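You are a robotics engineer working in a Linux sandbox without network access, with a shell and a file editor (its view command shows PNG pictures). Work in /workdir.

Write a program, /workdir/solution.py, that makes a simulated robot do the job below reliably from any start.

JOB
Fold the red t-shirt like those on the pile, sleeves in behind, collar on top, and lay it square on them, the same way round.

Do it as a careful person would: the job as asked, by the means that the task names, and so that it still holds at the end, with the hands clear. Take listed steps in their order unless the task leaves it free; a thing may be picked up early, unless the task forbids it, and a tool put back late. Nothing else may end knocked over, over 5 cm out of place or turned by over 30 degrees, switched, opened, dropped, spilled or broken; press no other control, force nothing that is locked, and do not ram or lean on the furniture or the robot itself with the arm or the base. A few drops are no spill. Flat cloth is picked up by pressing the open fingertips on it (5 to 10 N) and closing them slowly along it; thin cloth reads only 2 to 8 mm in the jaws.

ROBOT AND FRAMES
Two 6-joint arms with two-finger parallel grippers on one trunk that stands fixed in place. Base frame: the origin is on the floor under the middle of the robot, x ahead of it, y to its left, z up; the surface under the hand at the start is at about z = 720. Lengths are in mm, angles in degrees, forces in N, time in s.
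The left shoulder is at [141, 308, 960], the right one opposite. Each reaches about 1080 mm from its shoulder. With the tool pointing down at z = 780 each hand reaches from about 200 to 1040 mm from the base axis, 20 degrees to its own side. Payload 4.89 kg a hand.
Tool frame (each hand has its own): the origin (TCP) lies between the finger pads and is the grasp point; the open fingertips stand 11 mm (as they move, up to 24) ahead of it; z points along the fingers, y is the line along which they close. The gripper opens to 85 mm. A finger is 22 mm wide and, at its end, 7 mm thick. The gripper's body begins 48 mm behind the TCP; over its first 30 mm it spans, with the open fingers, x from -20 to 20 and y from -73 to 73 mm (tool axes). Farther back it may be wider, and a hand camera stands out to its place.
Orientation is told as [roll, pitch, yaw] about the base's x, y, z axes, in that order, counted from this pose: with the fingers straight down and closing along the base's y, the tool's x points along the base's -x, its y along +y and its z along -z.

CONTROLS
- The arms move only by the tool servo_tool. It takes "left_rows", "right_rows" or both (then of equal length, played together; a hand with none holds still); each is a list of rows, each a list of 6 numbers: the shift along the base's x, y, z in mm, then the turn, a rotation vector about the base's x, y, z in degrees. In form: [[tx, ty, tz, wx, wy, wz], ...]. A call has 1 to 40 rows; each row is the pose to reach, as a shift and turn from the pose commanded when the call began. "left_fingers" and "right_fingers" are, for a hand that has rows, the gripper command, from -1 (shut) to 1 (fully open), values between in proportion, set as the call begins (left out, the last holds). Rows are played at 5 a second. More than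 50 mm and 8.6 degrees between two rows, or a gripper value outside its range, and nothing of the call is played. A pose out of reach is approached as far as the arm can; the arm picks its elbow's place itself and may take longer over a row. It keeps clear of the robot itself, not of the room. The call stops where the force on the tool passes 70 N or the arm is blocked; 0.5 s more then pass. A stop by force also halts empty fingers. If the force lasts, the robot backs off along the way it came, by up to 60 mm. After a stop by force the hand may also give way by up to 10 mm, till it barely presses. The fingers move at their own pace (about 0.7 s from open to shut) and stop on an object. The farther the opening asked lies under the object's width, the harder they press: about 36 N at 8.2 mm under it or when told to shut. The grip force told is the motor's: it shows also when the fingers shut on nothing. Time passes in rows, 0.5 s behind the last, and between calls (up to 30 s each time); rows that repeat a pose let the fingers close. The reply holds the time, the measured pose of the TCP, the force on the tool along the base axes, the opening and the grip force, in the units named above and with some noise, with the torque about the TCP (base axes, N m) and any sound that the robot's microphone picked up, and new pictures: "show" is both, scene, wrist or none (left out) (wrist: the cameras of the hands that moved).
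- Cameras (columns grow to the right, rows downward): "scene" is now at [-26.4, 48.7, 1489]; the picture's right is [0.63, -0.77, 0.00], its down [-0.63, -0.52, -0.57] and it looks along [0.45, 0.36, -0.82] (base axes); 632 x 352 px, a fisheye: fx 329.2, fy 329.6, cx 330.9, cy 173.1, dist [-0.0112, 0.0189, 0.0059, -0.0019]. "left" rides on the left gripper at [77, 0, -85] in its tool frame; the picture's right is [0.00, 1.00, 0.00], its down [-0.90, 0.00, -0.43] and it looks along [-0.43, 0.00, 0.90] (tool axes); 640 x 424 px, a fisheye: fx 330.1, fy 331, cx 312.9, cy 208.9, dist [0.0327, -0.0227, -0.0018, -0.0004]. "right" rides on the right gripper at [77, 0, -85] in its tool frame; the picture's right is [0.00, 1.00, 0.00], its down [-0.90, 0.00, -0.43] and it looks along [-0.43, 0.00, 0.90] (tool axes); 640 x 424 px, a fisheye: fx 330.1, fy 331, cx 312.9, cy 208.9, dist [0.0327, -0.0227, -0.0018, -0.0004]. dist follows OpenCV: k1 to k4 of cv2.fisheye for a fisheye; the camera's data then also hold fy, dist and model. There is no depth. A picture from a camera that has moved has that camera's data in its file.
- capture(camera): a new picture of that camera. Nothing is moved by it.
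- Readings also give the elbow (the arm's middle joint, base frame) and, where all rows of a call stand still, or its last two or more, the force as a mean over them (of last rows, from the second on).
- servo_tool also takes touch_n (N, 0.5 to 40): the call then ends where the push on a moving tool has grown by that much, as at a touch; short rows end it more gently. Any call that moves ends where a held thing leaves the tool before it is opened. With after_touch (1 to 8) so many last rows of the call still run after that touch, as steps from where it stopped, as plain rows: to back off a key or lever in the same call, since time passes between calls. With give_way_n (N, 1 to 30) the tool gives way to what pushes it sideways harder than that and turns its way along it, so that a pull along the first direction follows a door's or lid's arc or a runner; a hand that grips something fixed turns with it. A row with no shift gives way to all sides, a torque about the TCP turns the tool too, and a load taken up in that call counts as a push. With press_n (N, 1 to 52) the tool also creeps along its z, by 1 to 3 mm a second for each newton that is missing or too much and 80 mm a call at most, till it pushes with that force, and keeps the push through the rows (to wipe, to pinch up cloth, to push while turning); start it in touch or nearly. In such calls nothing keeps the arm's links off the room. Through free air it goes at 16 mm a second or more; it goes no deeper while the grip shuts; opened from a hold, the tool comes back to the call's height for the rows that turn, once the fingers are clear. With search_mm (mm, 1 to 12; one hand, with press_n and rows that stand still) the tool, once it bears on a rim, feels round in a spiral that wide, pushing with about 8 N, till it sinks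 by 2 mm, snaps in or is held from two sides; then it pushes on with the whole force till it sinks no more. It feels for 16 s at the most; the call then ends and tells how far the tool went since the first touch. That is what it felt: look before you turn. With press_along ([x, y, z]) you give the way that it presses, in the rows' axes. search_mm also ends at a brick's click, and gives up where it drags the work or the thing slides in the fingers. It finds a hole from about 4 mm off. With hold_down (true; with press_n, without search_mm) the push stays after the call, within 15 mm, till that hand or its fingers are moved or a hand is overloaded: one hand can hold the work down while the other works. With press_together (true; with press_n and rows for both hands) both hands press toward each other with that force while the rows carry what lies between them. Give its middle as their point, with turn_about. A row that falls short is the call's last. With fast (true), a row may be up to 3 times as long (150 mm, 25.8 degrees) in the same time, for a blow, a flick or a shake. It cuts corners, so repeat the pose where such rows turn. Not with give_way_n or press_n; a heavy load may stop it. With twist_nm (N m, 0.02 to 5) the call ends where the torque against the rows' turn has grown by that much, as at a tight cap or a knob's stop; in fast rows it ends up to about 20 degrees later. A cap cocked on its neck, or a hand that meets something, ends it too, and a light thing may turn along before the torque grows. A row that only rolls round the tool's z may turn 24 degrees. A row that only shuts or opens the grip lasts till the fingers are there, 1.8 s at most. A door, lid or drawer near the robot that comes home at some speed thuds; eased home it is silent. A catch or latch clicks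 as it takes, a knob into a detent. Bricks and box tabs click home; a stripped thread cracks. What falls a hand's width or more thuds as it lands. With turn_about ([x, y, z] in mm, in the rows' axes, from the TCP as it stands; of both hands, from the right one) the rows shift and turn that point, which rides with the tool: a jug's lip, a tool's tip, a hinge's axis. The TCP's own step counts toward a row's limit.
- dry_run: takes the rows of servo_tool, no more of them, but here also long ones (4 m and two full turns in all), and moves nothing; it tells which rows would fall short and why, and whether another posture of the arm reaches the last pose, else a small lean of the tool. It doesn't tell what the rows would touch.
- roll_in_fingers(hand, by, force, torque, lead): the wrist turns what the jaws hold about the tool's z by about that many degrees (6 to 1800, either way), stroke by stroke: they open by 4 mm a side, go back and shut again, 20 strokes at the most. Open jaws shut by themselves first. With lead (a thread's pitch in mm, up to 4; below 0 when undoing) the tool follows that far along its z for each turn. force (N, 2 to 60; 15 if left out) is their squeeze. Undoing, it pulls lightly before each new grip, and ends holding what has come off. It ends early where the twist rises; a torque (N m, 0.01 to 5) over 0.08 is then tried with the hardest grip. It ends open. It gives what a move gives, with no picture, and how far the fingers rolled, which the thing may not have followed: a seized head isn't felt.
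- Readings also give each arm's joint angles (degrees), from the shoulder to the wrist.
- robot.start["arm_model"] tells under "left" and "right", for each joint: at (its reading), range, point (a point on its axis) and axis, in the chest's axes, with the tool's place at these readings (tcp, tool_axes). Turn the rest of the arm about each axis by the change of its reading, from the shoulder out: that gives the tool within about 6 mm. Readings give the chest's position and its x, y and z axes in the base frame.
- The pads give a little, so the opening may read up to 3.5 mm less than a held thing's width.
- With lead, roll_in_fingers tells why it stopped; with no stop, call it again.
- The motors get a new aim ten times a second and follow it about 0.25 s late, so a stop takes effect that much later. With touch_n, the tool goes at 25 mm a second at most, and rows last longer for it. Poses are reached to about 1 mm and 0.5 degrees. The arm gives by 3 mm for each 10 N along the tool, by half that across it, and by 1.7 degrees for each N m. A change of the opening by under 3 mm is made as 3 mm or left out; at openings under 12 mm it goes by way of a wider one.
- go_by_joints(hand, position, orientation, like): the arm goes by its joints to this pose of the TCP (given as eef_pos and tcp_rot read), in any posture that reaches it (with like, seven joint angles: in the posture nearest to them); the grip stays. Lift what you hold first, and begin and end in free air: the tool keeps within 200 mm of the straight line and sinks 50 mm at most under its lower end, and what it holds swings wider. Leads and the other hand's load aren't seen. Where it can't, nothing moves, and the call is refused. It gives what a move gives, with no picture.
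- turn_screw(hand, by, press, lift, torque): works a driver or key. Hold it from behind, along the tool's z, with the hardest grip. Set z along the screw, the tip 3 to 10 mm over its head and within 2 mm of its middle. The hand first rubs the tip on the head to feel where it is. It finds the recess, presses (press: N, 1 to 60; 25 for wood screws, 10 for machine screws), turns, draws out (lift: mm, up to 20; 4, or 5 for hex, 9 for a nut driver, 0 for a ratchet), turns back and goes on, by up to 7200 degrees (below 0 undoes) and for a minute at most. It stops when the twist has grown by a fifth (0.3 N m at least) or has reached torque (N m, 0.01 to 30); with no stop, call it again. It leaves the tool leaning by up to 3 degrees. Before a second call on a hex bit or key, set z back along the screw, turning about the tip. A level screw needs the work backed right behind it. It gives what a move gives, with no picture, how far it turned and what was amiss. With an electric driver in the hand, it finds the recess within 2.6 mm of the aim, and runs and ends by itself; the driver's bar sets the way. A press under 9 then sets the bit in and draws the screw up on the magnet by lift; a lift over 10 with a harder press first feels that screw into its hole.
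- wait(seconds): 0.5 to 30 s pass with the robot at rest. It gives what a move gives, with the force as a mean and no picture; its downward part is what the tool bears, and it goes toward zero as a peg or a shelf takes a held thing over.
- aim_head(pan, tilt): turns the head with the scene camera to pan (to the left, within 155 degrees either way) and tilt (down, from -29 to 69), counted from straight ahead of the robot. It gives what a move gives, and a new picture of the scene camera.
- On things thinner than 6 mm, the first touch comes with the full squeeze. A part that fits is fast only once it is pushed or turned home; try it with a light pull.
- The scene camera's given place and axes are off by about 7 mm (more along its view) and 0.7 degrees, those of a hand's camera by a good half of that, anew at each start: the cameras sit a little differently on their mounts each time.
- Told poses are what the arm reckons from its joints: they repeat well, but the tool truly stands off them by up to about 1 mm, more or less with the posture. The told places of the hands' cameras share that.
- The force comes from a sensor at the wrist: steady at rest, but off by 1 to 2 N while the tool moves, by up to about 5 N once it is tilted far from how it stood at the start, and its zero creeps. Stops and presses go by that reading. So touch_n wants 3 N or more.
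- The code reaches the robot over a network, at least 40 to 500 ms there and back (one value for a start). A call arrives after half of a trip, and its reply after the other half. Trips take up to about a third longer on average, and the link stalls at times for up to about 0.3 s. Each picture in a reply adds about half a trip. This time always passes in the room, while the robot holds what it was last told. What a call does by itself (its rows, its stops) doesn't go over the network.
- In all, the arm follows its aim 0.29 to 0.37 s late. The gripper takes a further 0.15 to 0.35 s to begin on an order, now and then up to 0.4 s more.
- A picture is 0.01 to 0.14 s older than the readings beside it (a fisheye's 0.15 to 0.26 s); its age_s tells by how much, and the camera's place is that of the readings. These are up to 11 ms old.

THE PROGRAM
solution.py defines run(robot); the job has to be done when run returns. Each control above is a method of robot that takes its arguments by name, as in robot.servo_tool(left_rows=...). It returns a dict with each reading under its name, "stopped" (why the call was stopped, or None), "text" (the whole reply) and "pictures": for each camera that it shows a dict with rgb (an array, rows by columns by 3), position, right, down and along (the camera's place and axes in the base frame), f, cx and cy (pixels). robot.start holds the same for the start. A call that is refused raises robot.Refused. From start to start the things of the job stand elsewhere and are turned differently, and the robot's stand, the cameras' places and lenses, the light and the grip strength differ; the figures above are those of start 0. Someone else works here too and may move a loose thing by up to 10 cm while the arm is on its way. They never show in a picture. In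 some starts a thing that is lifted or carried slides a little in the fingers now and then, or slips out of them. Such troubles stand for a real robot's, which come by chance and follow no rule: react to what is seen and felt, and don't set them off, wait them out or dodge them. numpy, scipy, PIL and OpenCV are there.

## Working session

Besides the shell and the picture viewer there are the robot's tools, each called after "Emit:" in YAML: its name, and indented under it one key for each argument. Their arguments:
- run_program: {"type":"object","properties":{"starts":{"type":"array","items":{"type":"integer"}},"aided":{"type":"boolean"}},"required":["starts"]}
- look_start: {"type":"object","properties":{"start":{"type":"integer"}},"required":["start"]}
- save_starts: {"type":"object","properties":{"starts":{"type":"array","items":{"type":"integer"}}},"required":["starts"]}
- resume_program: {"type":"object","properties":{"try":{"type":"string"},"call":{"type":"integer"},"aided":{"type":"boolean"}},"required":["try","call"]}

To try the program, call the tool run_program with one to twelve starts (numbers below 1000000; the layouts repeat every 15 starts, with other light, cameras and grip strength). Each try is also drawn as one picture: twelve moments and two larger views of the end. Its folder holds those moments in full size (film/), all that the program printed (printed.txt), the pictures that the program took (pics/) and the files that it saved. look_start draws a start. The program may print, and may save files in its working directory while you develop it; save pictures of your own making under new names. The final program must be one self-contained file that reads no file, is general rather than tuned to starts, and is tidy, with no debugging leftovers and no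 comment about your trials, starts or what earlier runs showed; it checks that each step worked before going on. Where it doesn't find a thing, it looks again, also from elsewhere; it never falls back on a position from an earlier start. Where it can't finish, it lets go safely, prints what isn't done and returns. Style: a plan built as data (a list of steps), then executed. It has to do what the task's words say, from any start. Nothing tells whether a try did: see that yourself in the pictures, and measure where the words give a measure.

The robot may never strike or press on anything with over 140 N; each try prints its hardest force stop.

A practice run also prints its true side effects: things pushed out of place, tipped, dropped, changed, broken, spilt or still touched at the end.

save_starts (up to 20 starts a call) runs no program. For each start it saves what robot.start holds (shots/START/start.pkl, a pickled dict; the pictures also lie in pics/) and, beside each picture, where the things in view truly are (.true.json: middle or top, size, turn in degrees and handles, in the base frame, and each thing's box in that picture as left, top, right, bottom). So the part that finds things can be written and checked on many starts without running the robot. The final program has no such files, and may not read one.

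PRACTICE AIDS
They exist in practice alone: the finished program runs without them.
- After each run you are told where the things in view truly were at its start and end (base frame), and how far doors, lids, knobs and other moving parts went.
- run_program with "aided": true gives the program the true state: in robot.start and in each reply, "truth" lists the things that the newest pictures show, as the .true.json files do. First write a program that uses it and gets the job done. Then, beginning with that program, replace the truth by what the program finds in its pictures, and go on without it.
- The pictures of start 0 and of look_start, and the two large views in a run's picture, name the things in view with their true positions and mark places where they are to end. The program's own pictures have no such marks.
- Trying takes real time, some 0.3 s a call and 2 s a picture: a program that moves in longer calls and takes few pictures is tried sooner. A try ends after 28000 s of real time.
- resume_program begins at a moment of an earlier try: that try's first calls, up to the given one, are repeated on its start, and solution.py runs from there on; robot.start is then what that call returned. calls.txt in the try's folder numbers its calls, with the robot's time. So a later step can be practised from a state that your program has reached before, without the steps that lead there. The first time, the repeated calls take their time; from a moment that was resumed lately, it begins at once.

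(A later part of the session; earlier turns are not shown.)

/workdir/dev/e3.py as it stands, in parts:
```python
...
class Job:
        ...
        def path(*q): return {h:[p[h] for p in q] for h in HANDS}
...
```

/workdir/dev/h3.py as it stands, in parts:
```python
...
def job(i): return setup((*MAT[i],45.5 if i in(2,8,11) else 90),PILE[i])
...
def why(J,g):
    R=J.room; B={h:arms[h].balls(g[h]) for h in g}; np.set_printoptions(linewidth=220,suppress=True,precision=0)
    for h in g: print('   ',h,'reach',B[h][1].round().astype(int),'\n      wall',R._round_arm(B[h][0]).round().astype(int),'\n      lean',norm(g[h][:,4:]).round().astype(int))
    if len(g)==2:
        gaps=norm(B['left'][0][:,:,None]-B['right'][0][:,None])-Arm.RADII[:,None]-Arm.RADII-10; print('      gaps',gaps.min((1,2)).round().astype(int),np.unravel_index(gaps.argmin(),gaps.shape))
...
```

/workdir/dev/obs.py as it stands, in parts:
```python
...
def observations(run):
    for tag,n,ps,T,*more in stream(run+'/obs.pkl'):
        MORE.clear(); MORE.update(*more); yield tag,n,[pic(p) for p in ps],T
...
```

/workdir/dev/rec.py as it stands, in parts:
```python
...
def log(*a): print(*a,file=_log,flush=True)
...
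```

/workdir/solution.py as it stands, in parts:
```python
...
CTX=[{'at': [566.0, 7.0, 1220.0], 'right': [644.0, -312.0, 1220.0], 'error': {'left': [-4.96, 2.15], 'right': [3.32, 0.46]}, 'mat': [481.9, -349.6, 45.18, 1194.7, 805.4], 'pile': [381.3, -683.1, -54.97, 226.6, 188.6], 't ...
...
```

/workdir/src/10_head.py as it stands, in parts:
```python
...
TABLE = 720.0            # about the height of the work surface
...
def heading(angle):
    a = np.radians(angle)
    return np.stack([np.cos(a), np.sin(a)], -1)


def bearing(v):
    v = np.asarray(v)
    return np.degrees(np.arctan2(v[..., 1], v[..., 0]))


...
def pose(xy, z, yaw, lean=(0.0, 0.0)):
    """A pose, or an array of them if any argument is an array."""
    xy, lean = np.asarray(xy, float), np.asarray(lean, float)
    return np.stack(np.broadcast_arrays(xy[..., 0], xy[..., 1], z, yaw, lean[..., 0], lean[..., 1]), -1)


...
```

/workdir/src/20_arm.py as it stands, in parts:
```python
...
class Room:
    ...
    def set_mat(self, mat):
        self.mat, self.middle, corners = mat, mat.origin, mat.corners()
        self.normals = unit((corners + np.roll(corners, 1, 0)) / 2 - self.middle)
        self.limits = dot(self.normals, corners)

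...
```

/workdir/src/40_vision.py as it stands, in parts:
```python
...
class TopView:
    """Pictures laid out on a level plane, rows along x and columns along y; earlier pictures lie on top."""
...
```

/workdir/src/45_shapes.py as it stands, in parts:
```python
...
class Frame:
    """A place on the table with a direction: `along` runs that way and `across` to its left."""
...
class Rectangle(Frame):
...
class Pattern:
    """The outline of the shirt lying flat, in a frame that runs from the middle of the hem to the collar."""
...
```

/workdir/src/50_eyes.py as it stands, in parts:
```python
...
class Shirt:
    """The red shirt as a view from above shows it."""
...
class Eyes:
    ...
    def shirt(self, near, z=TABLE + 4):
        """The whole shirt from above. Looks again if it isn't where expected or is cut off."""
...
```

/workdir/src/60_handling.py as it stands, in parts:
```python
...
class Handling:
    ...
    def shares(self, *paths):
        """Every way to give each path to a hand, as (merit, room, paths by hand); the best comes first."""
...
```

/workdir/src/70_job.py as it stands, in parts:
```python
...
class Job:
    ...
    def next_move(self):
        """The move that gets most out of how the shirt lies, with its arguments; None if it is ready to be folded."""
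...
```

```bash
cd /workdir && cat > dev/off.py <<'EOF'
"""a Job at a logged moment, without a robot"""
import sys,re,ast; sys.path.insert(0,'/workdir/dev')
from h3 import *
import obs
class Done(BaseException): pass
def at(run,n):
    L=open(f'/workdir/runs/{run}/log.txt').read(); c=ast.literal_eval(re.search(rf'^CTX {n} (.*)',L,re.M).group(1))
    R=lambda q:q and (Rectangle(q[:2],heading(q[2]),*q[3:]) if q[3:] else Frame(q[:2],heading(q[2])))
    J=job(0); J.room.set_mat(R(c['mat'])); J.room.pile=R(c['pile']); J.room.pile_top=c['top']; J.pattern=Pattern(); J.chance=np.random.default_rng(0)
    J.frame,J.laid=R(c['frame']),R(c['laid']); J.moves=[m and getattr(J,m,None) for m in c['moves']]; J.trail=[]
    for tag,k,ps,T in obs.observations('/workdir/runs/'+run):
        if k==n: J.shirt=Shirt(TopView(ps,np.array(c['near']),480,c['z'],2.)); J.T=T
    def hover(poses,o): print('   hover',{h:p.round().tolist() for h,p in poses.items()}); raise Done
    J.handling.hover=hover
    return J
EOF
cat > /tmp/a.py <<'EOF'
import sys; sys.path.insert(0,'/workdir/dev')
from off import *
for run,n in (('022_start15',37),('022_start21',36)):
    J=at(run,n); ch=J.next_move(); print(run,ch[0].__name__,ch[1:],J.laid.origin)
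    grips=[(g,bearing(o)) for g,o in map(J.shirt.inside,ch[1:])]; print(grips)
    o=J.handling.shares(*[pose([xy],TABLE+24,y) for xy,y in grips]); print([(round(m),round(r)) for m,r,g in o]); why(J,o[0][2])
    try: ch[0](*ch[1:])
    except (Done,Trouble) as e: print(e)
EOF
python3 /tmp/a.py; sed -n '/^OBS hold_by_ends 90/,/^!!/p' runs/022_start26/log.txt | cut -c1-420; sed -n '/^OBS draw_out 205/,/^!!/p' runs/022_start26/log.txt | cut -c1-220;  sed -n '/^OBS hold_by_hem 149/,/^!!/p' runs/022_start26/log.txt | cut -c1-420
```

```text
022_start15 hold_by_ends (array([592.25065824, 778.75528506]), array([646.69772719, 313.8928981 ])) [597.  684.6]
[(array([591.21733651, 760.78496936]), np.float64(86.70902551812242)), (array([644.25418296, 331.72626827]), np.float64(-82.19786693756176))]
[(-83, -14), (-86, -14), (-126, -27), (-128, -27), (-802, -223), (-802, -223), (-806, -223), (-806, -223)]
    left reach [204] 
      wall [-14] 
      lean [0]
    right reach [13] 
      wall [158] 
      lean [12]
      gaps [208] (np.int64(0), np.int64(16), np.int64(13))
the hands have no room to lift the shirt by both places
022_start21 hold_by_ends (array([415., 638.]), array([354., 157.])) [434. 530.]
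[(array([416., 620.]), np.float64(93.30791930042747)), (array([358., 174.]), np.float64(-103.59331573644383))]
[(-51, -10), (-55, -10), (-132, -36), (-136, -36), (-555, -140), (-555, -140), (-694, -188), (-695, -188)]
    left reach [137] 
      wall [-10] 
      lean [0]
    right reach [204] 
      wall [119] 
      lean [0]
      gaps [105] (np.int64(0), np.int64(16), np.int64(6))
the hands have no room to lift the shirt by both places
OBS hold_by_ends 90 [ 434.1 -377.1] area 90920.0 print 5792.0 {'centre': [433.0, -344.0, 726.0], 'top_z': 751.0, 'own_corners': [[312.0, -127.0, 725.0], [528.0, -298.0, 721.0], [417.0, -628.0, 730.0], [564.0, -168.0, 731.0]], 'lies_open': 0.62, 'neck': [564.0, -420.0, 722.0]}
CTX 90 {'at': [392.0, -138.0, 1220.0], 'right': [408.0, -414.0, 1220.0], 'error': {'left': [6.04, 6.33], 'right': [-4.33, 0.59]}, 'mat': [405.9, -495.9, 45.22, 1202.0, 793.4], 'pile': [171.2, -757.2, -18.92, 230.2, 188.3], 'top': 762.2001462161293, 'near': [434.0, -377.0], 'z': 725.0, 'frame': None, 'laid': [365.9, -375.9, 15.0], 'moves': [None, 'draw_out', 'draw_out', 'hold_by_ends', 'draw_out', 'hold_by_ends']}
  = find_hem (F([409.1 -92.5] -70.6) 0.34)
  = find_sleeve (F([ 177.8 -267.6] -22.3) 0.92 1)
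>> hold_by_sleeves F([ 177.8 -267.6] -22.3) False
#91 [1234] t=187.9 n=7 left=-0.06 right=-0.06  |l 547 -175 810.9 r 0 0 -29 F 0 1 0 w40.0 |r 419 -613 810.5 r -0 0 -14 F 0 -0 0 w40.5
  = has_moved False
  = has_moved False
#94 [1242] t=189.4 n=1   |l 547 -175 764.9 r 0 0 -29 F 0 0 -0 w40.0 |r 419 -613 764.6 r 0 0 -14 F 1 -0 -0 w40.5
#95 [1259] t=191.4 n=6 touch_n=6 touch |l 548 -176 744.9 r -0 0 -29 F 0 1 2 w40.0
#96 [1289] t=193.3 n=6 touch_n=6 touch |r 419 -613 747.0 r 0 0 -14 F 0 -0 3 w40.7
#97 [1379] t=199.0 n=1 left=-1.0 right=-1.0  |l 547 -176 746.5 r -0 0 -29 F -1 -1 4 w4.3 |r 419 -613 748.7 r 0 0 -14 F 1 1 7 w4.1
#98 [1416] t=201.7 n=10  STOP stopped in row 10 (left hand): the arm was blocked (arm near the other arm); the commanded pose is now the measured one |l 384 -173 1124.6 r -0 -0 -28 F -2 1 1 w4.1 |r 269 -602 1122.2 r -0 -0 -14 F -1 1 -1 w3.6
      stops so far: 1
!! trouble in hold_by_sleeves a move with the shirt was stopped, or the shirt slipped
OBS draw_out 205 [ 476.9 -454.9] area 57012.0 print 1640.0 {'centre': [471.0, -442.0, 736.0], 'top_z': 776.0, 'own_corners': [[413.0, -214.0, 729.0], [444.0, -400.0, 721.0], [465.0, -634.0, 728.0], [542.0, -302.0, 721.0]
CTX 205 {'at': [420.0, -122.0, 1220.0], 'right': [418.0, -424.0, 1220.0], 'error': {'left': [6.04, 6.33], 'right': [-4.33, 0.59]}, 'mat': [405.9, -495.9, 45.22, 1202.0, 793.4], 'pile': [171.2, -757.2, -18.92, 230.2, 188.
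  = find_hem (F([ 596.3 -661.8] 103.3) 0.29)
  = find_sleeve (F([ 159.4 -369.6] -25.9) 0.71 1)
>> hold_by_ends [ 471.3 -694.1] [ 412.8 -214.6]
#206 [3400] t=445.0 n=8 right=-0.06 left=-0.06  |l 413 -233 810.4 r 0 0 -87 F 0 0 0 w40.0 |r 470 -676 811.4 r 0 0 -88 F -0 1 0 w40.0
      stops so far: 1
  = has_moved False
  = has_moved False
#209 [3406] t=446.4 n=1   |l 413 -233 764.8 r 0 0 -87 F 1 0 1 w40.0 |r 470 -676 765.5 r 0 0 -88 F 0 1 0 w40.0
      stops so far: 1
#210 [3409] t=448.4 n=6 touch_n=6 touch |r 471 -676 742.8 r 0 0 -88 F -0 0 1 w40.5
      stops so far: 1
#211 [3442] t=450.4 n=6 touch_n=6 touch |l 413 -233 744.3 r 0 0 -87 F 1 0 2 w40.5
      stops so far: 1
#212 [3468] t=451.9 n=1 right=-1.0 left=-1.0  |l 413 -233 745.8 r 0 -0 -87 F 1 -1 4 w4.1 |r 470 -676 744.3 r 0 0 -88 F -0 0 0 w0.0
      stops so far: 1
!! trouble in hold_by_ends the fingers shut on nothing
OBS hold_by_hem 149 [ 600.9 -315.9] area 132400.0 print 5984.0 {'centre': [608.0, -308.0, 726.0], 'top_z': 751.0, 'own_corners': [[387.0, -142.0, 727.0], [391.0, -441.0, 732.0], [678.0, -473.0, 721.0], [700.0, -166.0, 721.0]], 'lies_open': 0.87, 'neck': [804.0, -313.0, 722.0]}
CTX 149 {'at': [500.0, -59.0, 1220.0], 'right': [517.0, -367.0, 1220.0], 'error': {'left': [6.04, 6.33], 'right': [-4.33, 0.59]}, 'mat': [405.9, -495.9, 45.22, 1202.0, 793.4], 'pile': [171.2, -757.2, -18.92, 230.2, 188.3], 'top': 762.2001462161293, 'near': [601.0, -316.0], 'z': 725.0, 'frame': [391.5, -293.4, -2.31], 'laid': [405.9, -295.9, 0.0], 'moves': [None, 'draw_out', 'draw_out', 'hold_by_ends', 'draw_out', 'ho
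  = find_hem (F([ 392.6 -302.1] -0.8) 0.91)
  = neck [ 797.5 -315.2]
  = flat_frame F([ 392.6 -302.1] -1.8)
>> fold_side 1 25
!! trouble in fold_side the hands have no room for this fold
```

```bash
cd /workdir && wc -l src/* && cat src/10_head* src/20_arm* src/30_motion*
```

```text
  118 src/10_head.py
  145 src/20_arm.py
  107 src/30_motion.py
  127 src/40_vision.py
  205 src/45_shapes.py
  195 src/50_eyes.py
  288 src/60_handling.py
  313 src/70_job.py
 1498 total
"""Fold a crumpled red t-shirt and lay it square on the pile of folded ones.

Lengths are in mm and angles in degrees, in the robot's base frame. A hand's pose is
[x, y, z, yaw, lean x, lean y]: the lean is how far, and which way, the fingers point off the vertical.
"""
import collections
import contextlib
import itertools

import cv2
import numpy as np
from scipy import ndimage, optimize
from scipy.spatial import cKDTree
from scipy.spatial.transform import Rotation

HANDS = ("left", "right")
TABLE = 720.0            # about the height of the work surface
WALL_TOP = 1060.0        # whatever stands round the mat is taken to be this high
PLATE_FRONT = 170.0      # the plate that carries the arms ends here ...
PLATE_SIDE = 580.0       # ... and here,
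PLATE_TOP = 800.0        # and is this high
LOOK_Z = 1220.0          # the hands look down from this height
HOVER_Z = 850.0          # and travel no lower than this
OPEN = 85.0


class Trouble(Exception):
    """A step did not work out."""


class Missed(Trouble):
    """The shirt was not picked up, so the step can be begun again."""


class NoRoom(Trouble):
    """The hands can't make this move."""


def other(hand):
    return HANDS[hand == "left"]


# ---------------------------------------------------------------- geometry

def norm(v):
    return np.linalg.norm(v, axis=-1)


def unit(v):
    v = np.asarray(v, float)
    return v / (norm(v)[..., None] + 1e-9)


def heading(angle):
    a = np.radians(angle)
    return np.stack([np.cos(a), np.sin(a)], -1)


def bearing(v):
    v = np.asarray(v)
    return np.degrees(np.arctan2(v[..., 1], v[..., 0]))


def left_of(v):
    v = np.asarray(v)
    return np.stack([-v[..., 1], v[..., 0]], -1)


def dot(a, b):
    return (np.asarray(a) * b).sum(-1)


def wrap(angle, period=360.0):
    return (angle + period / 2) % period - period / 2


def pose(xy, z, yaw, lean=(0.0, 0.0)):
    """A pose, or an array of them if any argument is an array."""
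    xy, lean = np.asarray(xy, float), np.asarray(lean, float)
    return np.stack(np.broadcast_arrays(xy[..., 0], xy[..., 1], z, yaw, lean[..., 0], lean[..., 1]), -1)


def raised(p, z):
    return pose(p[..., :2], z, p[..., 3], p[..., 4:])


def tool_axes(p):
    """The tool's x, y and z at a pose, as the columns of a matrix."""
    q = np.reshape(p, (-1, 6))
    lean = Rotation.from_rotvec(np.c_[q[:, 5], -q[:, 4], np.zeros(len(q))], degrees=True)
    turn = lean * Rotation.from_euler("z", q[:, 3:4], degrees=True)
    return (turn.as_matrix() * [-1, 1, -1]).reshape(np.shape(p)[:-1] + (3, 3))


def tips_of(p):
    """Where the shut fingertips are at a pose."""
    return p[..., :3] + fingertip_reach(0.0) * tool_axes(p)[..., 2]


def with_tips_at(xy, z, yaw, lean=(0.0, 0.0)):
    p = pose(xy, z, yaw, lean)
    p[..., :3] += p[..., :3] - tips_of(p)
    return p


def pose_from_reading(position, angles, yaw_near):
    turn = Rotation.from_euler("xyz", angles, degrees=True)
    down = turn.apply([0, 0, -1])
    lean = unit(down[:2]) * np.degrees(np.arccos(np.clip(-down[2], -1, 1)))
    upright = Rotation.from_rotvec([lean[1], -lean[0], 0], degrees=True).inv() * turn
    yaw = bearing(upright.apply([1, 0, 0]))
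    return pose(position[:2], position[2], yaw_near + wrap(yaw - yaw_near), lean)


def fingertip_reach(opening):
    """How far the fingertips stand ahead of the TCP."""
    return 24.0 - 13.0 * (opening / OPEN) ** 2


# ---------------------------------------------------------------- arms

class Arm:
    """Where an arm's parts are for a given hand pose, in the elbow-up posture."""

    HAND_BALLS = np.array([[0, 0, 0, 22], [0, 38, -55, 32], [0, -38, -55, 32], [0, 0, -110, 45],
                           [77, 0, -95, 35], [0, 0, -175, 42], [0, 0, -252, 47]], float)
    RADII = np.r_[HAND_BALLS[:, 3], 50, 62, 66, 66, 66, 85, 85, 85, 85, 93]

    def __init__(self, model, chest):
        at = np.array(model["point"], float)
        self.base = at[0] + chest
        self.side = np.sign(at[0, 1])
        axis = np.array(model["axis"][1], float)
        self.offset = abs((at[5] - at[0]) @ axis)
        in_plane = at - np.outer(at @ axis, axis)
        self.upper, self.fore = norm(in_plane[3] - in_plane[1]), norm(in_plane[4] - in_plane[3])
        self.wrist = norm(at[6] - at[5]) / np.sqrt(2)
        self.tool = self.wrist + norm(np.array(model["tcp"]) - at[6])

    def azimuth(self, xy):
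        """The direction of the arm's plane with the wrist over this place."""
        v = np.asarray(xy) - self.base[:2]
        return bearing(v) + self.side * np.degrees(np.arcsin(self.offset / np.maximum(norm(v), self.offset)))

    def balls(self, p):
        """The middles of balls that cover hand and arm, and the room left before the arm's limits."""
        axes = tool_axes(p)
        hand = p[..., None, :3] + self.HAND_BALLS[:, :3] @ np.swapaxes(axes, -1, -2)
        along = axes[..., 2]
        knuckle = p[..., :3] - self.tool * along
        azimuth = self.azimuth(knuckle[..., :2])
        flat = np.zeros(azimuth.shape + (1,))
        out = np.concatenate([heading(azimuth), flat], -1)
        across = np.concatenate([heading(azimuth + 90), flat], -1)
        link = unit(np.cross(along, across))
        inner = knuckle - self.wrist * link
        outer = inner + self.side * self.offset * across
        u, h = dot(outer - self.base, out), outer[..., 2] - self.base[2]
        span = np.hypot(u, h)
        rise = np.arctan2(h, u) + np.arccos(np.clip((self.upper ** 2 + span ** 2 - self.fore ** 2)
                                                    / (2 * self.upper * span + 1e-9), -1, 1))
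        elbow = self.base + self.upper * (out * np.cos(rise)[..., None] + np.sin(rise)[..., None] * [0, 0, 1])
        beside = -self.side * self.offset * across
        arm = np.stack([inner, outer] + [outer + (elbow - outer) * s for s in (0.25, 0.5, 0.75, 1.0)]
                       + [self.base + beside + (elbow - self.base) * s for s in (1.0, 0.67, 0.33, 0.0)], -2)
        roll = np.degrees(np.arctan2(dot(np.cross(link, axes[..., 0]), along), -dot(link, axes[..., 0])))
        rough = p[..., 3] - azimuth
        roll = rough + wrap(roll - rough)
        room = np.minimum.reduce([self.upper + self.fore - 15 - span, span - 150, u - 90, 3 * (168 - abs(roll)),
                                  3 * (68 - np.degrees(np.arcsin(np.minimum(abs(dot(along, across)), 1))))])
        return np.concatenate([hand, arm], -2), room

    def leaning_to_reach(self, p):
        """The pose with the hand leaning about its fingertips as far as it takes to bring it within reach."""
        p = np.array(p, float)
        outward, tips = unit(p[..., :2] - self.base[:2]), tips_of(p)
        for _ in range(18):
            _, room = self.balls(p)
            short = (room < 12) & (norm(p[..., :2] - self.base[:2]) > 450) & (norm(p[..., 4:]) < 60)
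            if not short.any():
                break
            p[..., 4:] += 4 * outward * short[..., None]
            p[..., :3] += tips - tips_of(p)
        return p


class Room:
    """The mat, what stands round it and the pile on it: how much room they leave for hands and cloth."""

    def __init__(self, arms):
        self.arms = arms
        self.normals, self.limits = np.zeros((0, 2)), np.zeros(0)
        self.middle = np.array([600.0, 0.0])
        self.mat = self.pile = None
        self.pile_top = TABLE

    def set_mat(self, mat):
        self.mat, self.middle, corners = mat, mat.origin, mat.corners()
        self.normals = unit((corners + np.roll(corners, 1, 0)) / 2 - self.middle)
        self.limits = dot(self.normals, corners)

    def on_mat(self, xy):
        """How far a place lies inside the part of the mat that is in front of the robot."""
        plate = np.maximum(xy[..., 0] - PLATE_FRONT, abs(xy[..., 1]) - PLATE_SIDE)
        return np.minimum((self.limits - xy @ self.normals.T).min(-1), plate)

    def for_cloth(self, xy):
        """The distance from a place to the nearest thing that cloth should not lie on."""
        return np.minimum(self.on_mat(xy), self.pile.distance(xy) - 25)

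    def floor(self, xy):
        """The highest thing that open fingers may meet at this place."""
        return self.pile_top if self.pile is not None and self.pile.distance(xy) < 65 else TABLE

    def rest_pose(self, hand, aside=0.0):
        arm = self.arms[hand]
        azimuth = bearing(self.middle - arm.base[:2]) + 45 * arm.side + aside
        return pose(arm.base[:2] + 430 * heading(azimuth), LOOK_Z, azimuth)

    def _round_arm(self, balls):
        walls = self.limits > 0
        above = balls[..., 2] - WALL_TOP
        inside = (self.limits[walls] - balls[..., :2] @ self.normals[walls].T).min(-1, initial=1e3)
        plate = np.maximum.reduce([balls[..., 0] - PLATE_FRONT, abs(balls[..., 1]) - PLATE_SIDE,
                                   balls[..., 2] - PLATE_TOP])
        margins = np.r_[np.zeros(7), np.full(5, 12)]
        room = ((np.minimum(np.maximum(inside, above), plate) - Arm.RADII)[..., :12] - margins).min(-1)
        table = (balls[..., 1:, 2] - Arm.RADII[1:]).min(-1) - TABLE
        return np.minimum(room, 4 * table)

    def for_hands(self, poses):
        """The least room that the hands' poses leave, to the arms' limits, the walls and each other. A hand with none rests."""
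        (left, left_reach), (right, right_reach) = (self.arms[hand].balls(poses.get(hand, self.rest_pose(hand))) for hand in HANDS)
        gaps = norm(left[..., :, None, :] - right[..., None, :, :]) - Arm.RADII[:, None] - Arm.RADII
        return np.min(np.broadcast_arrays(left_reach, right_reach, self._round_arm(left), self._round_arm(right),
                                          gaps.min((-1, -2)) - 10), 0)

    def for_two(self, places, z, period=180):
        """The room for two hands over two places, turned along the line between them, for both ways to share them."""
        rooms = []
        for hands in (HANDS, HANDS[::-1]):
            poses = {}
            for hand, xy, facing in zip(hands, places, places[::-1]):
                azimuth = self.arms[hand].azimuth(xy)
                poses[hand] = pose(xy, z, azimuth + wrap(bearing(facing - xy) - azimuth, period))
                if z > HOVER_Z:
                    poses[hand] = self.arms[hand].leaning_to_reach(poses[hand])
            rooms.append(self.for_hands(poses))
        return np.array(rooms)

    def for_lift(self, stations):
        """Like for_two, for hands close together across a folded shirt, through stations of (frame, how far along, height)."""
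        return np.min(np.broadcast_arrays(*(self.for_two([frame.at(along, 68), frame.at(along, -68)], z, 360)
                                            for frame, along, z in stations)), 0)

    def places(self, step=40.0, turn=15.0):
        """Places on the free part of the mat, each with every direction."""
        ticks = np.arange(-640.0, 641.0, step)
        xy = self.middle + np.stack(np.meshgrid(ticks, ticks), -1).reshape(-1, 2)
        xy = xy[self.for_cloth(xy) > 100]
        angles = np.arange(-180.0, 180.0, turn)
        return np.repeat(xy, len(angles), 0), np.tile(angles, len(xy))


# ---------------------------------------------------------------- motion

class Hands:
    """Moves the two hands through poses and keeps their latest readings."""

    def __init__(self, robot):
        self.robot, self.reading = robot, robot.start
        chest = np.array(robot.start["chest position"], float)
        self.arms = {hand: Arm(robot.start["arm_model"][hand], chest) for hand in HANDS}
        self.room = Room(self.arms)
        self.at = {hand: self.measured(hand) for hand in HANDS}

    def measured(self, hand):
        joints = self.reading[hand + "_joint angles"]
        return pose_from_reading(self.reading[hand + "_eef_pos"], self.reading[hand + "_tcp_rot"],
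                                 self.arms[hand].side * (joints[6] - joints[0]))

    def opening(self, hand):
        return self.reading[hand + "_gripper_width"]

    def rows(self, paths, speed, spin=42.0):
        """Poses at five a second along the paths, which have equally many waypoints."""
        ways = {hand: np.vstack([self.at[hand], path]) for hand, path in paths.items()}
        legs = np.stack([np.diff(way, axis=0) for way in ways.values()])
        turns = np.hypot(legs[..., 3], norm(legs[..., 4:]))
        times = np.maximum(norm(legs[..., :3]) / speed, turns / spin).max(0) * 5
        times = np.r_[0, np.cumsum(np.where(times < 0.01, 1.0, times))]
        ticks = np.linspace(0, times[-1], int(np.ceil(times[-1] - 1e-6)) + 1)[1:]
        return {hand: np.stack([np.interp(ticks, times, part) for part in way.T], -1) for hand, way in ways.items()}

    def steps_to(self, hand, poses):
        """Poses as the shifts and turns that lead to them from where the hand is."""
        origin = self.at[hand]
        turn = Rotation.from_matrix(tool_axes(poses) @ tool_axes(origin).T).as_rotvec(degrees=True)
        return np.c_[poses[:, :3] - origin[:3], turn].round(3).tolist()

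    def can_follow(self, paths):
        reply = self.robot.dry_run(**{hand + "_rows": self.steps_to(hand, path) for hand, path in paths.items()})
        return "would fall short" not in reply["text"]

    def move(self, paths, speed=240.0, spin=42.0, grips=None, **options):
        """Move along waypoints. Tells whether the move went to its end."""
        return self.play(self.rows(paths, speed, spin), grips, **options)

    def play(self, rows, grips=None, **options):
        count, first = len(next(iter(rows.values()))), 0
        while first < count:
            turned = np.max([abs(way[first:first + 40, 3] - self.at[hand][3]) for hand, way in rows.items()], 0)
            last = first + int(np.sum(np.maximum.accumulate(turned) < 160))
            call = dict(options)
            for hand, way in rows.items():
                call[hand + "_rows"] = self.steps_to(hand, way[first:last])
            for hand, opening in (grips or {}).items():
                call[hand + "_fingers"] = 2 * opening / OPEN - 1
            self.reading, grips = self.robot.servo_tool(**call), None
            astray = False
            for hand, way in rows.items():
                off = self.measured(hand) - way[last - 1]
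                lost = norm(off[:3]) > 15 or norm(off[3:]) > 5
                pressed = "press_n" in options
                self.at[hand] = self.measured(hand) if lost or pressed or self.reading["stopped"] else way[last - 1]
                astray |= lost and not pressed
            if astray or self.reading["stopped"]:
                return False
            first = last
        return True

    def grip(self, grips, **options):
        self.move({hand: [self.at[hand]] for hand in grips}, grips=grips, **options)

    def swing(self, hand, start, goal, floor):
        """Waypoints from one pose to another: up to the floor, round the arm's base and down."""
        arm = self.arms[hand]
        ends = [raised(p, max(p[2], floor)) for p in (start, goal)]
        share = np.linspace(0, 1, 7)
        way = ends[0] + np.outer(share, ends[1] - ends[0])
        radial = np.array([p[:2] - arm.base[:2] for p in ends])
        way[:, :2] = arm.base[:2] + (np.interp(share, (0, 1), norm(radial))[:, None]
                                     * heading(np.interp(share, (0, 1), bearing(radial))))
        way[1:-1] = arm.leaning_to_reach(way[1:-1])
        return np.vstack([way, goal])

    def travel(self, goals, grips=None):
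        """Bring empty hands to poses, by the first of several routes that keeps them clear. A hand with none rests."""
        rest = {hand: self.room.rest_pose(hand) for hand in HANDS}
        goals = {**rest, **goals}
        routes = [[goals], *([{hand: goals[hand]} for hand in order] for order in (HANDS, HANDS[::-1])),
                  *([{b: rest[b]}, {a: goals[a]}, {b: goals[b]}] for a, b in (HANDS, HANDS[::-1])), [rest, goals]]
        best = None
        for route, floor in itertools.product(routes, (HOVER_Z, 1000.0)):
            at, legs, room = dict(self.at), [], np.inf
            for stage in route:
                legs.append({hand: self.swing(hand, at[hand], goal, floor) for hand, goal in stage.items()})
                room = min(room, self.room.for_hands({**at, **legs[-1]})[:-1].min())
                at.update(stage)
            if best is None or room > best[0] + 3:
                best = room, legs
            if room > 5:
                break
        if best[0] < min(self.room.for_hands(self.at), 0) - 25:
            raise NoRoom("the hands have no clear way there")
        for leg in best[1]:
            opening = {hand: width for hand, width in (grips or {}).items() if hand in leg}
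            if not self.move(leg, speed=400, spin=80, grips=opening, fast=True):
                raise Trouble("an arm did not get where it was sent")
```

```bash
cd /workdir && cat src/40_vision* src/45_shapes*
```

```text
# ---------------------------------------------------------------- pictures

def box_corners(x, y, z):
    return np.array(list(itertools.product(x, y, z)), float)


class Picture:
    """A fisheye picture and the camera that took it."""

    def __init__(self, data, hand_pose=None, opening=OPEN):
        self.rgb = np.asarray(data["rgb"])
        self.origin = np.array(data["position"], float)
        self.axes = np.array([data["right"], data["down"], data["along"]], float)
        self.focal = np.array([data["f"], data.get("fy", data["f"])])
        self.centre = np.array([data["cx"], data["cy"]])
        self.dist = np.r_[np.array(data.get("dist", np.zeros(4)))[::-1], 1.0]
        self.clear = np.zeros(self.rgb.shape[:2], np.uint8)
        cv2.circle(self.clear, tuple(self.centre.astype(int)), int(self.focal[0]), 1, -1)
        self.clear[[0, -1]] = self.clear[:, [0, -1]] = 0
        if hand_pose is not None:
            for box in self.gripper_boxes(opening):
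                shadow = self.project(hand_pose[:3] + box @ tool_axes(hand_pose).T)
                cv2.fillConvexPoly(self.clear, cv2.convexHull(shadow.astype(np.int32)), 0)

    @staticmethod
    def gripper_boxes(opening):
        pad, tip = opening / 2, fingertip_reach(opening)
        yield box_corners((-22, 22), (-80, 80), (-80, -52))
        for side in (1, -1):
            yield box_corners((-14, 14), side * np.array([pad - 5, pad + 16]), (-30, tip + 5))
            yield box_corners((-20, 20), side * np.array([pad - 15, pad + 34]), (-60, -20))

    def _bent(self, angle):
        return angle * np.polyval(self.dist, angle ** 2)

    def project(self, points):
        v = (points - self.origin) @ self.axes.T
        radius = norm(v[..., :2]) + 1e-9
        angle = np.minimum(np.arctan2(radius, v[..., 2]), 1.45)
        return self.centre + self.focal * v[..., :2] * (self._bent(angle) / radius)[..., None]

    def rays(self, pixels):
        q = (pixels - self.centre) / self.focal
        angle = bent = norm(q)
        for _ in range(6):
            angle = angle + bent - self._bent(angle)
        return np.concatenate([unit(q) * np.sin(angle)[..., None], np.cos(angle)[..., None]], -1) @ self.axes

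    def on_plane(self, pixels, z):
        rays = self.rays(pixels)
        return self.origin[:2] + rays[..., :2] * ((z - self.origin[2]) / rays[..., 2:])


class TopView:
    """Pictures laid out on a level plane, rows along x and columns along y; earlier pictures lie on top."""

    def __init__(self, pictures, middle, half, z, cell):
        self.cell, self.z, self.origin = cell, z, np.asarray(middle, float) - half
        ticks = np.arange(0, 2 * half, cell)
        points = np.stack(np.meshgrid(ticks + self.origin[0], ticks + self.origin[1], [z], indexing="ij"), -1)[:, :, 0]
        self.rgb = np.zeros(points.shape, np.uint8)
        self.seen = np.zeros(points.shape[:2], bool)
        for picture in pictures:
            pixels = picture.project(points).astype(np.float32)
            fresh = (cv2.remap(picture.clear, pixels, None, cv2.INTER_NEAREST) > 0) & ~self.seen
            self.rgb[fresh] = cv2.remap(picture.rgb, pixels, None, cv2.INTER_LINEAR)[fresh]
            self.seen |= fresh
        self.colours, self.grid = Colours(self.rgb), points[..., :2]

    def place(self, cells):
        return self.origin + self.cell * np.asarray(cells, float)

    def cells(self, places):
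        return (np.asarray(places) - self.origin) / self.cell

    def points(self, mask):
        return self.place(np.argwhere(mask))

    def sample(self, values, places):
        cells = np.moveaxis(self.cells(places), -1, 0)
        return ndimage.map_coordinates(values, cells, output=float, order=1, mode="nearest")

    def cut_off(self, mask):
        """The places where a patch runs out of sight."""
        return self.points(mask & ndimage.binary_dilation(~self.seen, iterations=3, border_value=1))

    def outline(self, mask):
        contours, _ = cv2.findContours(mask.astype(np.uint8), cv2.RETR_EXTERNAL, cv2.CHAIN_APPROX_NONE)
        ring = self.place(max(contours, key=len)[:, 0, ::-1])
        ring = ndimage.gaussian_filter1d(ring, 1.5, axis=0, mode="wrap")
        if dot(left_of(ring), np.roll(ring, -1, 0)).sum() < 0:
            ring = ring[::-1]
        return Outline(resampled(np.vstack([ring, ring[:1]]), Outline.STEP)[:-1])


def resampled(line, step):
    length = np.r_[0, np.cumsum(norm(np.diff(line, axis=0)))]
    ticks = np.linspace(0, length[-1], max(int(round(length[-1] / step)), 1) + 1)
    return np.stack([np.interp(ticks, length, part) for part in line.T], -1)


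class Colours:
    """Sorts the cells of a view by colour, relative to how the mat looks in it."""

    def __init__(self, rgb):
        smooth = cv2.GaussianBlur(rgb.astype(np.float32) / 255, (0, 0), 0.8)
        self.hue, self.saturation, self.value = hue, saturation, value = np.moveaxis(
            cv2.cvtColor(smooth, cv2.COLOR_RGB2HSV), -1, 0)
        self.red = (abs(wrap(hue + 3)) < 19) & (saturation > 0.28) & (value > 0.08)
        blue = (abs(hue - 214) < 19) & (saturation > 0.2) & (value > 0.08)
        mat_hue, mat_saturation = (np.median(hue[blue]), np.percentile(saturation[blue], 70)) if blue.any() else (210, 0.5)
        self.mat = (abs(hue - mat_hue) < 12) & (saturation > 0.68 * mat_saturation) & (value > 0.08)
        self.dyed = (abs(wrap(hue - mat_hue)) > 13) & (saturation > 0.3) & (value > 0.15) & ~self.red


def largest_patch(mask, cleaning=1):
    labels, count = ndimage.label(ndimage.binary_opening(mask, iterations=cleaning))
    if count == 0:
        return labels > 0
    return labels == 1 + np.argmax(np.bincount(labels.ravel())[1:])


def hull_of(mask):
    hull = np.zeros(mask.shape, np.uint8)
    cv2.fillConvexPoly(hull, cv2.convexHull(cv2.findNonZero(mask.astype(np.uint8))), 1)
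    return hull > 0


# ---------------------------------------------------------------- shapes

class Frame:
    """A place on the table with a direction: `along` runs that way and `across` to its left."""

    def __init__(self, origin, forward):
        self.origin, self.forward = np.asarray(origin, float), np.asarray(forward, float)

    def local(self, xy):
        return np.stack([dot(xy - self.origin, self.forward), dot(xy - self.origin, left_of(self.forward))], -1)

    def at(self, along, across=0.0):
        along, across = np.asarray(along)[..., None], np.asarray(across)[..., None]
        return self.origin + along * self.forward + across * left_of(self.forward)


class Rectangle(Frame):
    def __init__(self, middle, forward, length, width):
        super().__init__(middle, forward)
        self.size = np.array([length, width])

    def distance(self, xy):
        outside = abs(self.local(xy)) - self.size / 2
        return norm(np.maximum(outside, 0)) + np.minimum(outside.max(-1), 0)

    def local_corners(self):
        return self.size / 2 * [[1, 1], [-1, 1], [-1, -1], [1, -1]]

    def corners(self):
        return self.at(*self.local_corners().T)

    def facing(self, direction):
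        """The same rectangle, with the side that lies most nearly that way as its front."""
        turns = int(np.round(wrap(bearing(direction) - bearing(self.forward)) / 90))
        return Rectangle(self.origin, heading(bearing(self.forward) + 90 * turns), *np.roll(self.size, turns))

    @staticmethod
    def fitted(ring):
        """The rectangle that most of an outline runs along."""
        middle, size, angle = cv2.minAreaRect(ring.astype(np.float32))
        fit = np.r_[middle, angle, size]
        for slack in (12.0, 3.0):
            fit = optimize.least_squares(lambda q: Rectangle(q[:2], heading(q[2]), *q[3:]).distance(ring), fit,
                                         loss="cauchy", f_scale=slack).x
        return Rectangle(fit[:2], heading(fit[2]), *fit[3:])

    def reaching(self, ring):
        """The same rectangle with its front moved to the foremost point of an outline."""
        back, front = -self.size[0] / 2, self.local(ring)[:, 0].max()
        return Rectangle(self.at((back + front) / 2), self.forward, front - back, self.size[1])


def folded_shape(ring):
    """The rectangle round a folded shirt, whose front is the side with the hollow of the neck."""
    box = Rectangle.fitted(ring)
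    sides = [box.facing(heading(bearing(box.forward) + turn)) for turn in (0, 90, 180, 270)]

    def hollow(side):
        along, across = side.local(ring).T
        near, share = along > side.size[0] / 4, abs(across) / side.size[1]
        return along[near & (share > 0.2) & (share < 0.36)].max(initial=0) - along[near & (share < 0.08)].max(initial=0)

    return max(sides, key=hollow).reaching(ring)


class Outline:
    """A closed, counter-clockwise line of points STEP apart."""

    STEP = 4.0

    def __init__(self, ring):
        self.ring, self.tree = ring, cKDTree(ring)
        self.outward = -left_of(unit(np.roll(ring, -2, 0) - np.roll(ring, 2, 0)))
        self.before = bearing(np.roll(ring, 2, 0) - np.roll(ring, 10, 0))
        self.after = bearing(np.roll(ring, -10, 0) - np.roll(ring, -2, 0))
        self.turn = wrap(bearing(np.roll(ring, -7, 0) - ring) - bearing(ring - np.roll(ring, 7, 0)))
        self.corners = np.flatnonzero((self.turn > 35) & (self.turn == ndimage.maximum_filter1d(self.turn, 11, mode="wrap")))

    def nearest(self, xy):
        return self.ring[self.tree.query(xy)[1]]

    def nearest_corner(self, xy):
        return min(self.ring[self.corners], key=lambda corner: norm(corner - xy))

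    def farthest(self, direction):
        return self.ring[np.argmax(self.ring @ direction)]

    def straight_from(self, index):
        """How far the outline runs straight on from one of its points, on the side where that is farther."""
        lengths = []
        for way in (1, -1):
            run = self.ring[(index + way * np.arange(3, 55)) % len(self.ring)]
            off_chord = abs((run - run[0]) @ left_of(unit(run - run[0])).T)
            lengths.append(self.STEP * np.argmax(np.r_[np.triu(off_chord).max(0) > 12, True]))
        return max(lengths)

    def edge(self, frame, outward, within):
        """The straight line along the part that faces one way and lies within bounds in a frame.

        Gives it as a frame that faces outward, and how far that part stands out from it.
        """
        local = frame.local(self.ring)
        part = self.ring[(self.outward @ outward > 0.3) & (local > within[0]).all(1) & (local < within[1]).all(1)]
        if len(part) < 10:
            raise Trouble("an edge of the shirt is not where it should be")
        *way, x, y = cv2.fitLine(part.astype(np.float32), cv2.DIST_HUBER, 2.0, 0.01, 0.01).ravel()
        line = Frame((x, y), left_of(way) * np.sign(left_of(way) @ outward))
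        return line, line.local(part)[:, 0].max()


class Pattern:
    """The outline of the shirt lying flat, in a frame that runs from the middle of the hem to the collar."""

    HEM, ARMPIT, CUFF, TIP, HORN, NAPE = np.array([(0, 160), (262, 160), (238, 203), (320, 250), (428, 54), (412, 0)], float)

    def __init__(self, drawn_in=0.0):
        seam, self.corner = (self.TIP + self.HORN) / 2, self.HEM - (0, drawn_in)
        half = [("hem", (0, 0), self.corner), ("side", self.corner, self.ARMPIT - (40, drawn_in / 2)),
                ("cuff", self.CUFF, self.TIP), ("sleeve", self.TIP, seam), ("shoulder", seam, self.HORN),
                ("neck", self.HORN, self.NAPE)]
        points, outward, parts = [], [], []
        for (name, start, end), side in itertools.product(half, (1, -1)):
            line = resampled(np.array([start, end], float), 9.0)
            points.append((line[1:] + line[:-1]) / 2 * (1, side))
            outward += [left_of(unit(line[-1] - line[0])) * (1, side)] * len(points[-1])
            parts += [(name, side)] * len(points[-1])
        self.points, self.outward, self.parts = np.vstack(points), np.array(outward), parts

    def chosen(self, names, sides=(1, -1)):
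        return np.array([name in names and side in sides for name, side in self.parts])

    def _agreement(self, outline, origins, angles, use):
        frames = Frame(origins[:, None], heading(angles)[:, None])
        points = frames.at(*self.points[use].T)
        outward = frames.at(*self.outward[use].T) - frames.origin
        distance, index = outline.tree.query(points)
        facing = np.clip((dot(outward, outline.outward[index]) - 0.6) / 0.25, 0, 1)
        return points, outward, dot(outline.ring[index] - points, outward), distance, facing

    def agreement(self, outline, frame, use, slack=8.0):
        """Which share of these parts of the pattern runs along the outline."""
        *_, distance, facing = self._agreement(outline, frame.origin[None], bearing(frame.forward)[None], use)
        return float(np.mean(facing * np.exp(-(distance / slack) ** 4)))

    def _settled(self, outline, origins, angles, use):
        for slack in (25, 25, 20, 15, 12, 9, 7, 7):
            points, outward, off, distance, facing = self._agreement(outline, origins, angles, use)
            weight = facing * np.exp(-(distance / slack) ** 2)
            centres = points.mean(1)
            effect = np.dstack([outward, dot(left_of(points - centres[:, None]), outward) / 200])
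            normal = np.einsum("hn,hni,hnj->hij", weight, effect, effect) + 0.3 * np.eye(3)
            step = np.linalg.solve(normal, np.einsum("hn,hni,hn->hi", weight, effect, off)[..., None])[..., 0]
            origins = origins + step[:, :2] + left_of(origins - centres) * step[:, 2:] / 200
            angles = angles + np.degrees(step[:, 2] / 200)
        return origins, angles

    def refit(self, outline, frame, use):
        """The frame near this one in which these parts of the pattern lie on the outline."""
        origins, angles = self._settled(outline, frame.origin[None], bearing(frame.forward)[None], use)
        return Frame(origins[0], heading(angles[0]))

    def match(self, outline, anchors, use, stray):
        """Lay parts of the pattern on the outline, trying each anchor on each corner. Gives the best frame and score."""
        origins, angles = [], []
        for (anchor, before, after), corner in itertools.product(anchors, outline.corners):
            for angle in (outline.before[corner] - bearing(anchor - before), outline.after[corner] - bearing(after - anchor)):
                origins.append(outline.ring[corner] - Frame((0, 0), heading(angle)).at(*anchor))
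                angles.append(angle)
        if not angles:
            return Frame(outline.ring[0], (1, 0)), 0.0
        origins, angles = self._settled(outline, np.array(origins), np.array(angles), use)
        *_, distance, facing = self._agreement(outline, origins, angles, use)
        scores = np.mean(facing * np.exp(-(distance / 8.0) ** 4), 1)
        along, across = np.moveaxis(Frame(origins[:, None], heading(angles)[:, None]).local(outline.ring), -1, 0)
        scores -= np.mean(stray(along, across), 1)
        best = np.argmax(scores)
        return Frame(origins[best], heading(angles[best])), float(scores[best])

    @staticmethod
    def _anchor(corner, toward_hem, toward_neck, side):
        corner, before, after = (np.array(p) * (1, side) for p in (corner, toward_neck, toward_hem))
        return (corner, before, after) if side > 0 else (corner, after, before)

    @classmethod
    def find_hem(cls, outline):
        """The frame and score of the hem with the sides next to it. Its corners may be drawn in a little."""
        def stray(along, across):
            return 2 * ((along < -20) | (along < 170) & (abs(across) > cls.HEM[1] + 25))

        found = []
        for pattern in map(cls, (0.0, 7.0, 14.0)):
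            anchors = [cls._anchor(pattern.corner, (0, 0), cls.ARMPIT, side) for side in (1, -1)]
            found.append(pattern.match(outline, anchors, pattern.chosen(("hem", "side")), stray))
        return max(found, key=lambda match: match[1])

    def find_sleeve(self, outline):
        """The frame, score and side of the sleeve that best shows with its shoulder and the neck."""
        found = []
        for side in (1, -1):
            use = self.chosen(("cuff", "sleeve", "shoulder"), (side,)) | self.chosen(("neck",))
            anchors = [self._anchor(self.TIP, self.CUFF, self.HORN, side), self._anchor(self.CUFF, self.ARMPIT, self.TIP, side)]
            found.append(self.match(outline, anchors, use, lambda along, across: along > self.HORN[0] + 30) + (side,))
        return max(found, key=lambda match: match[1])
```

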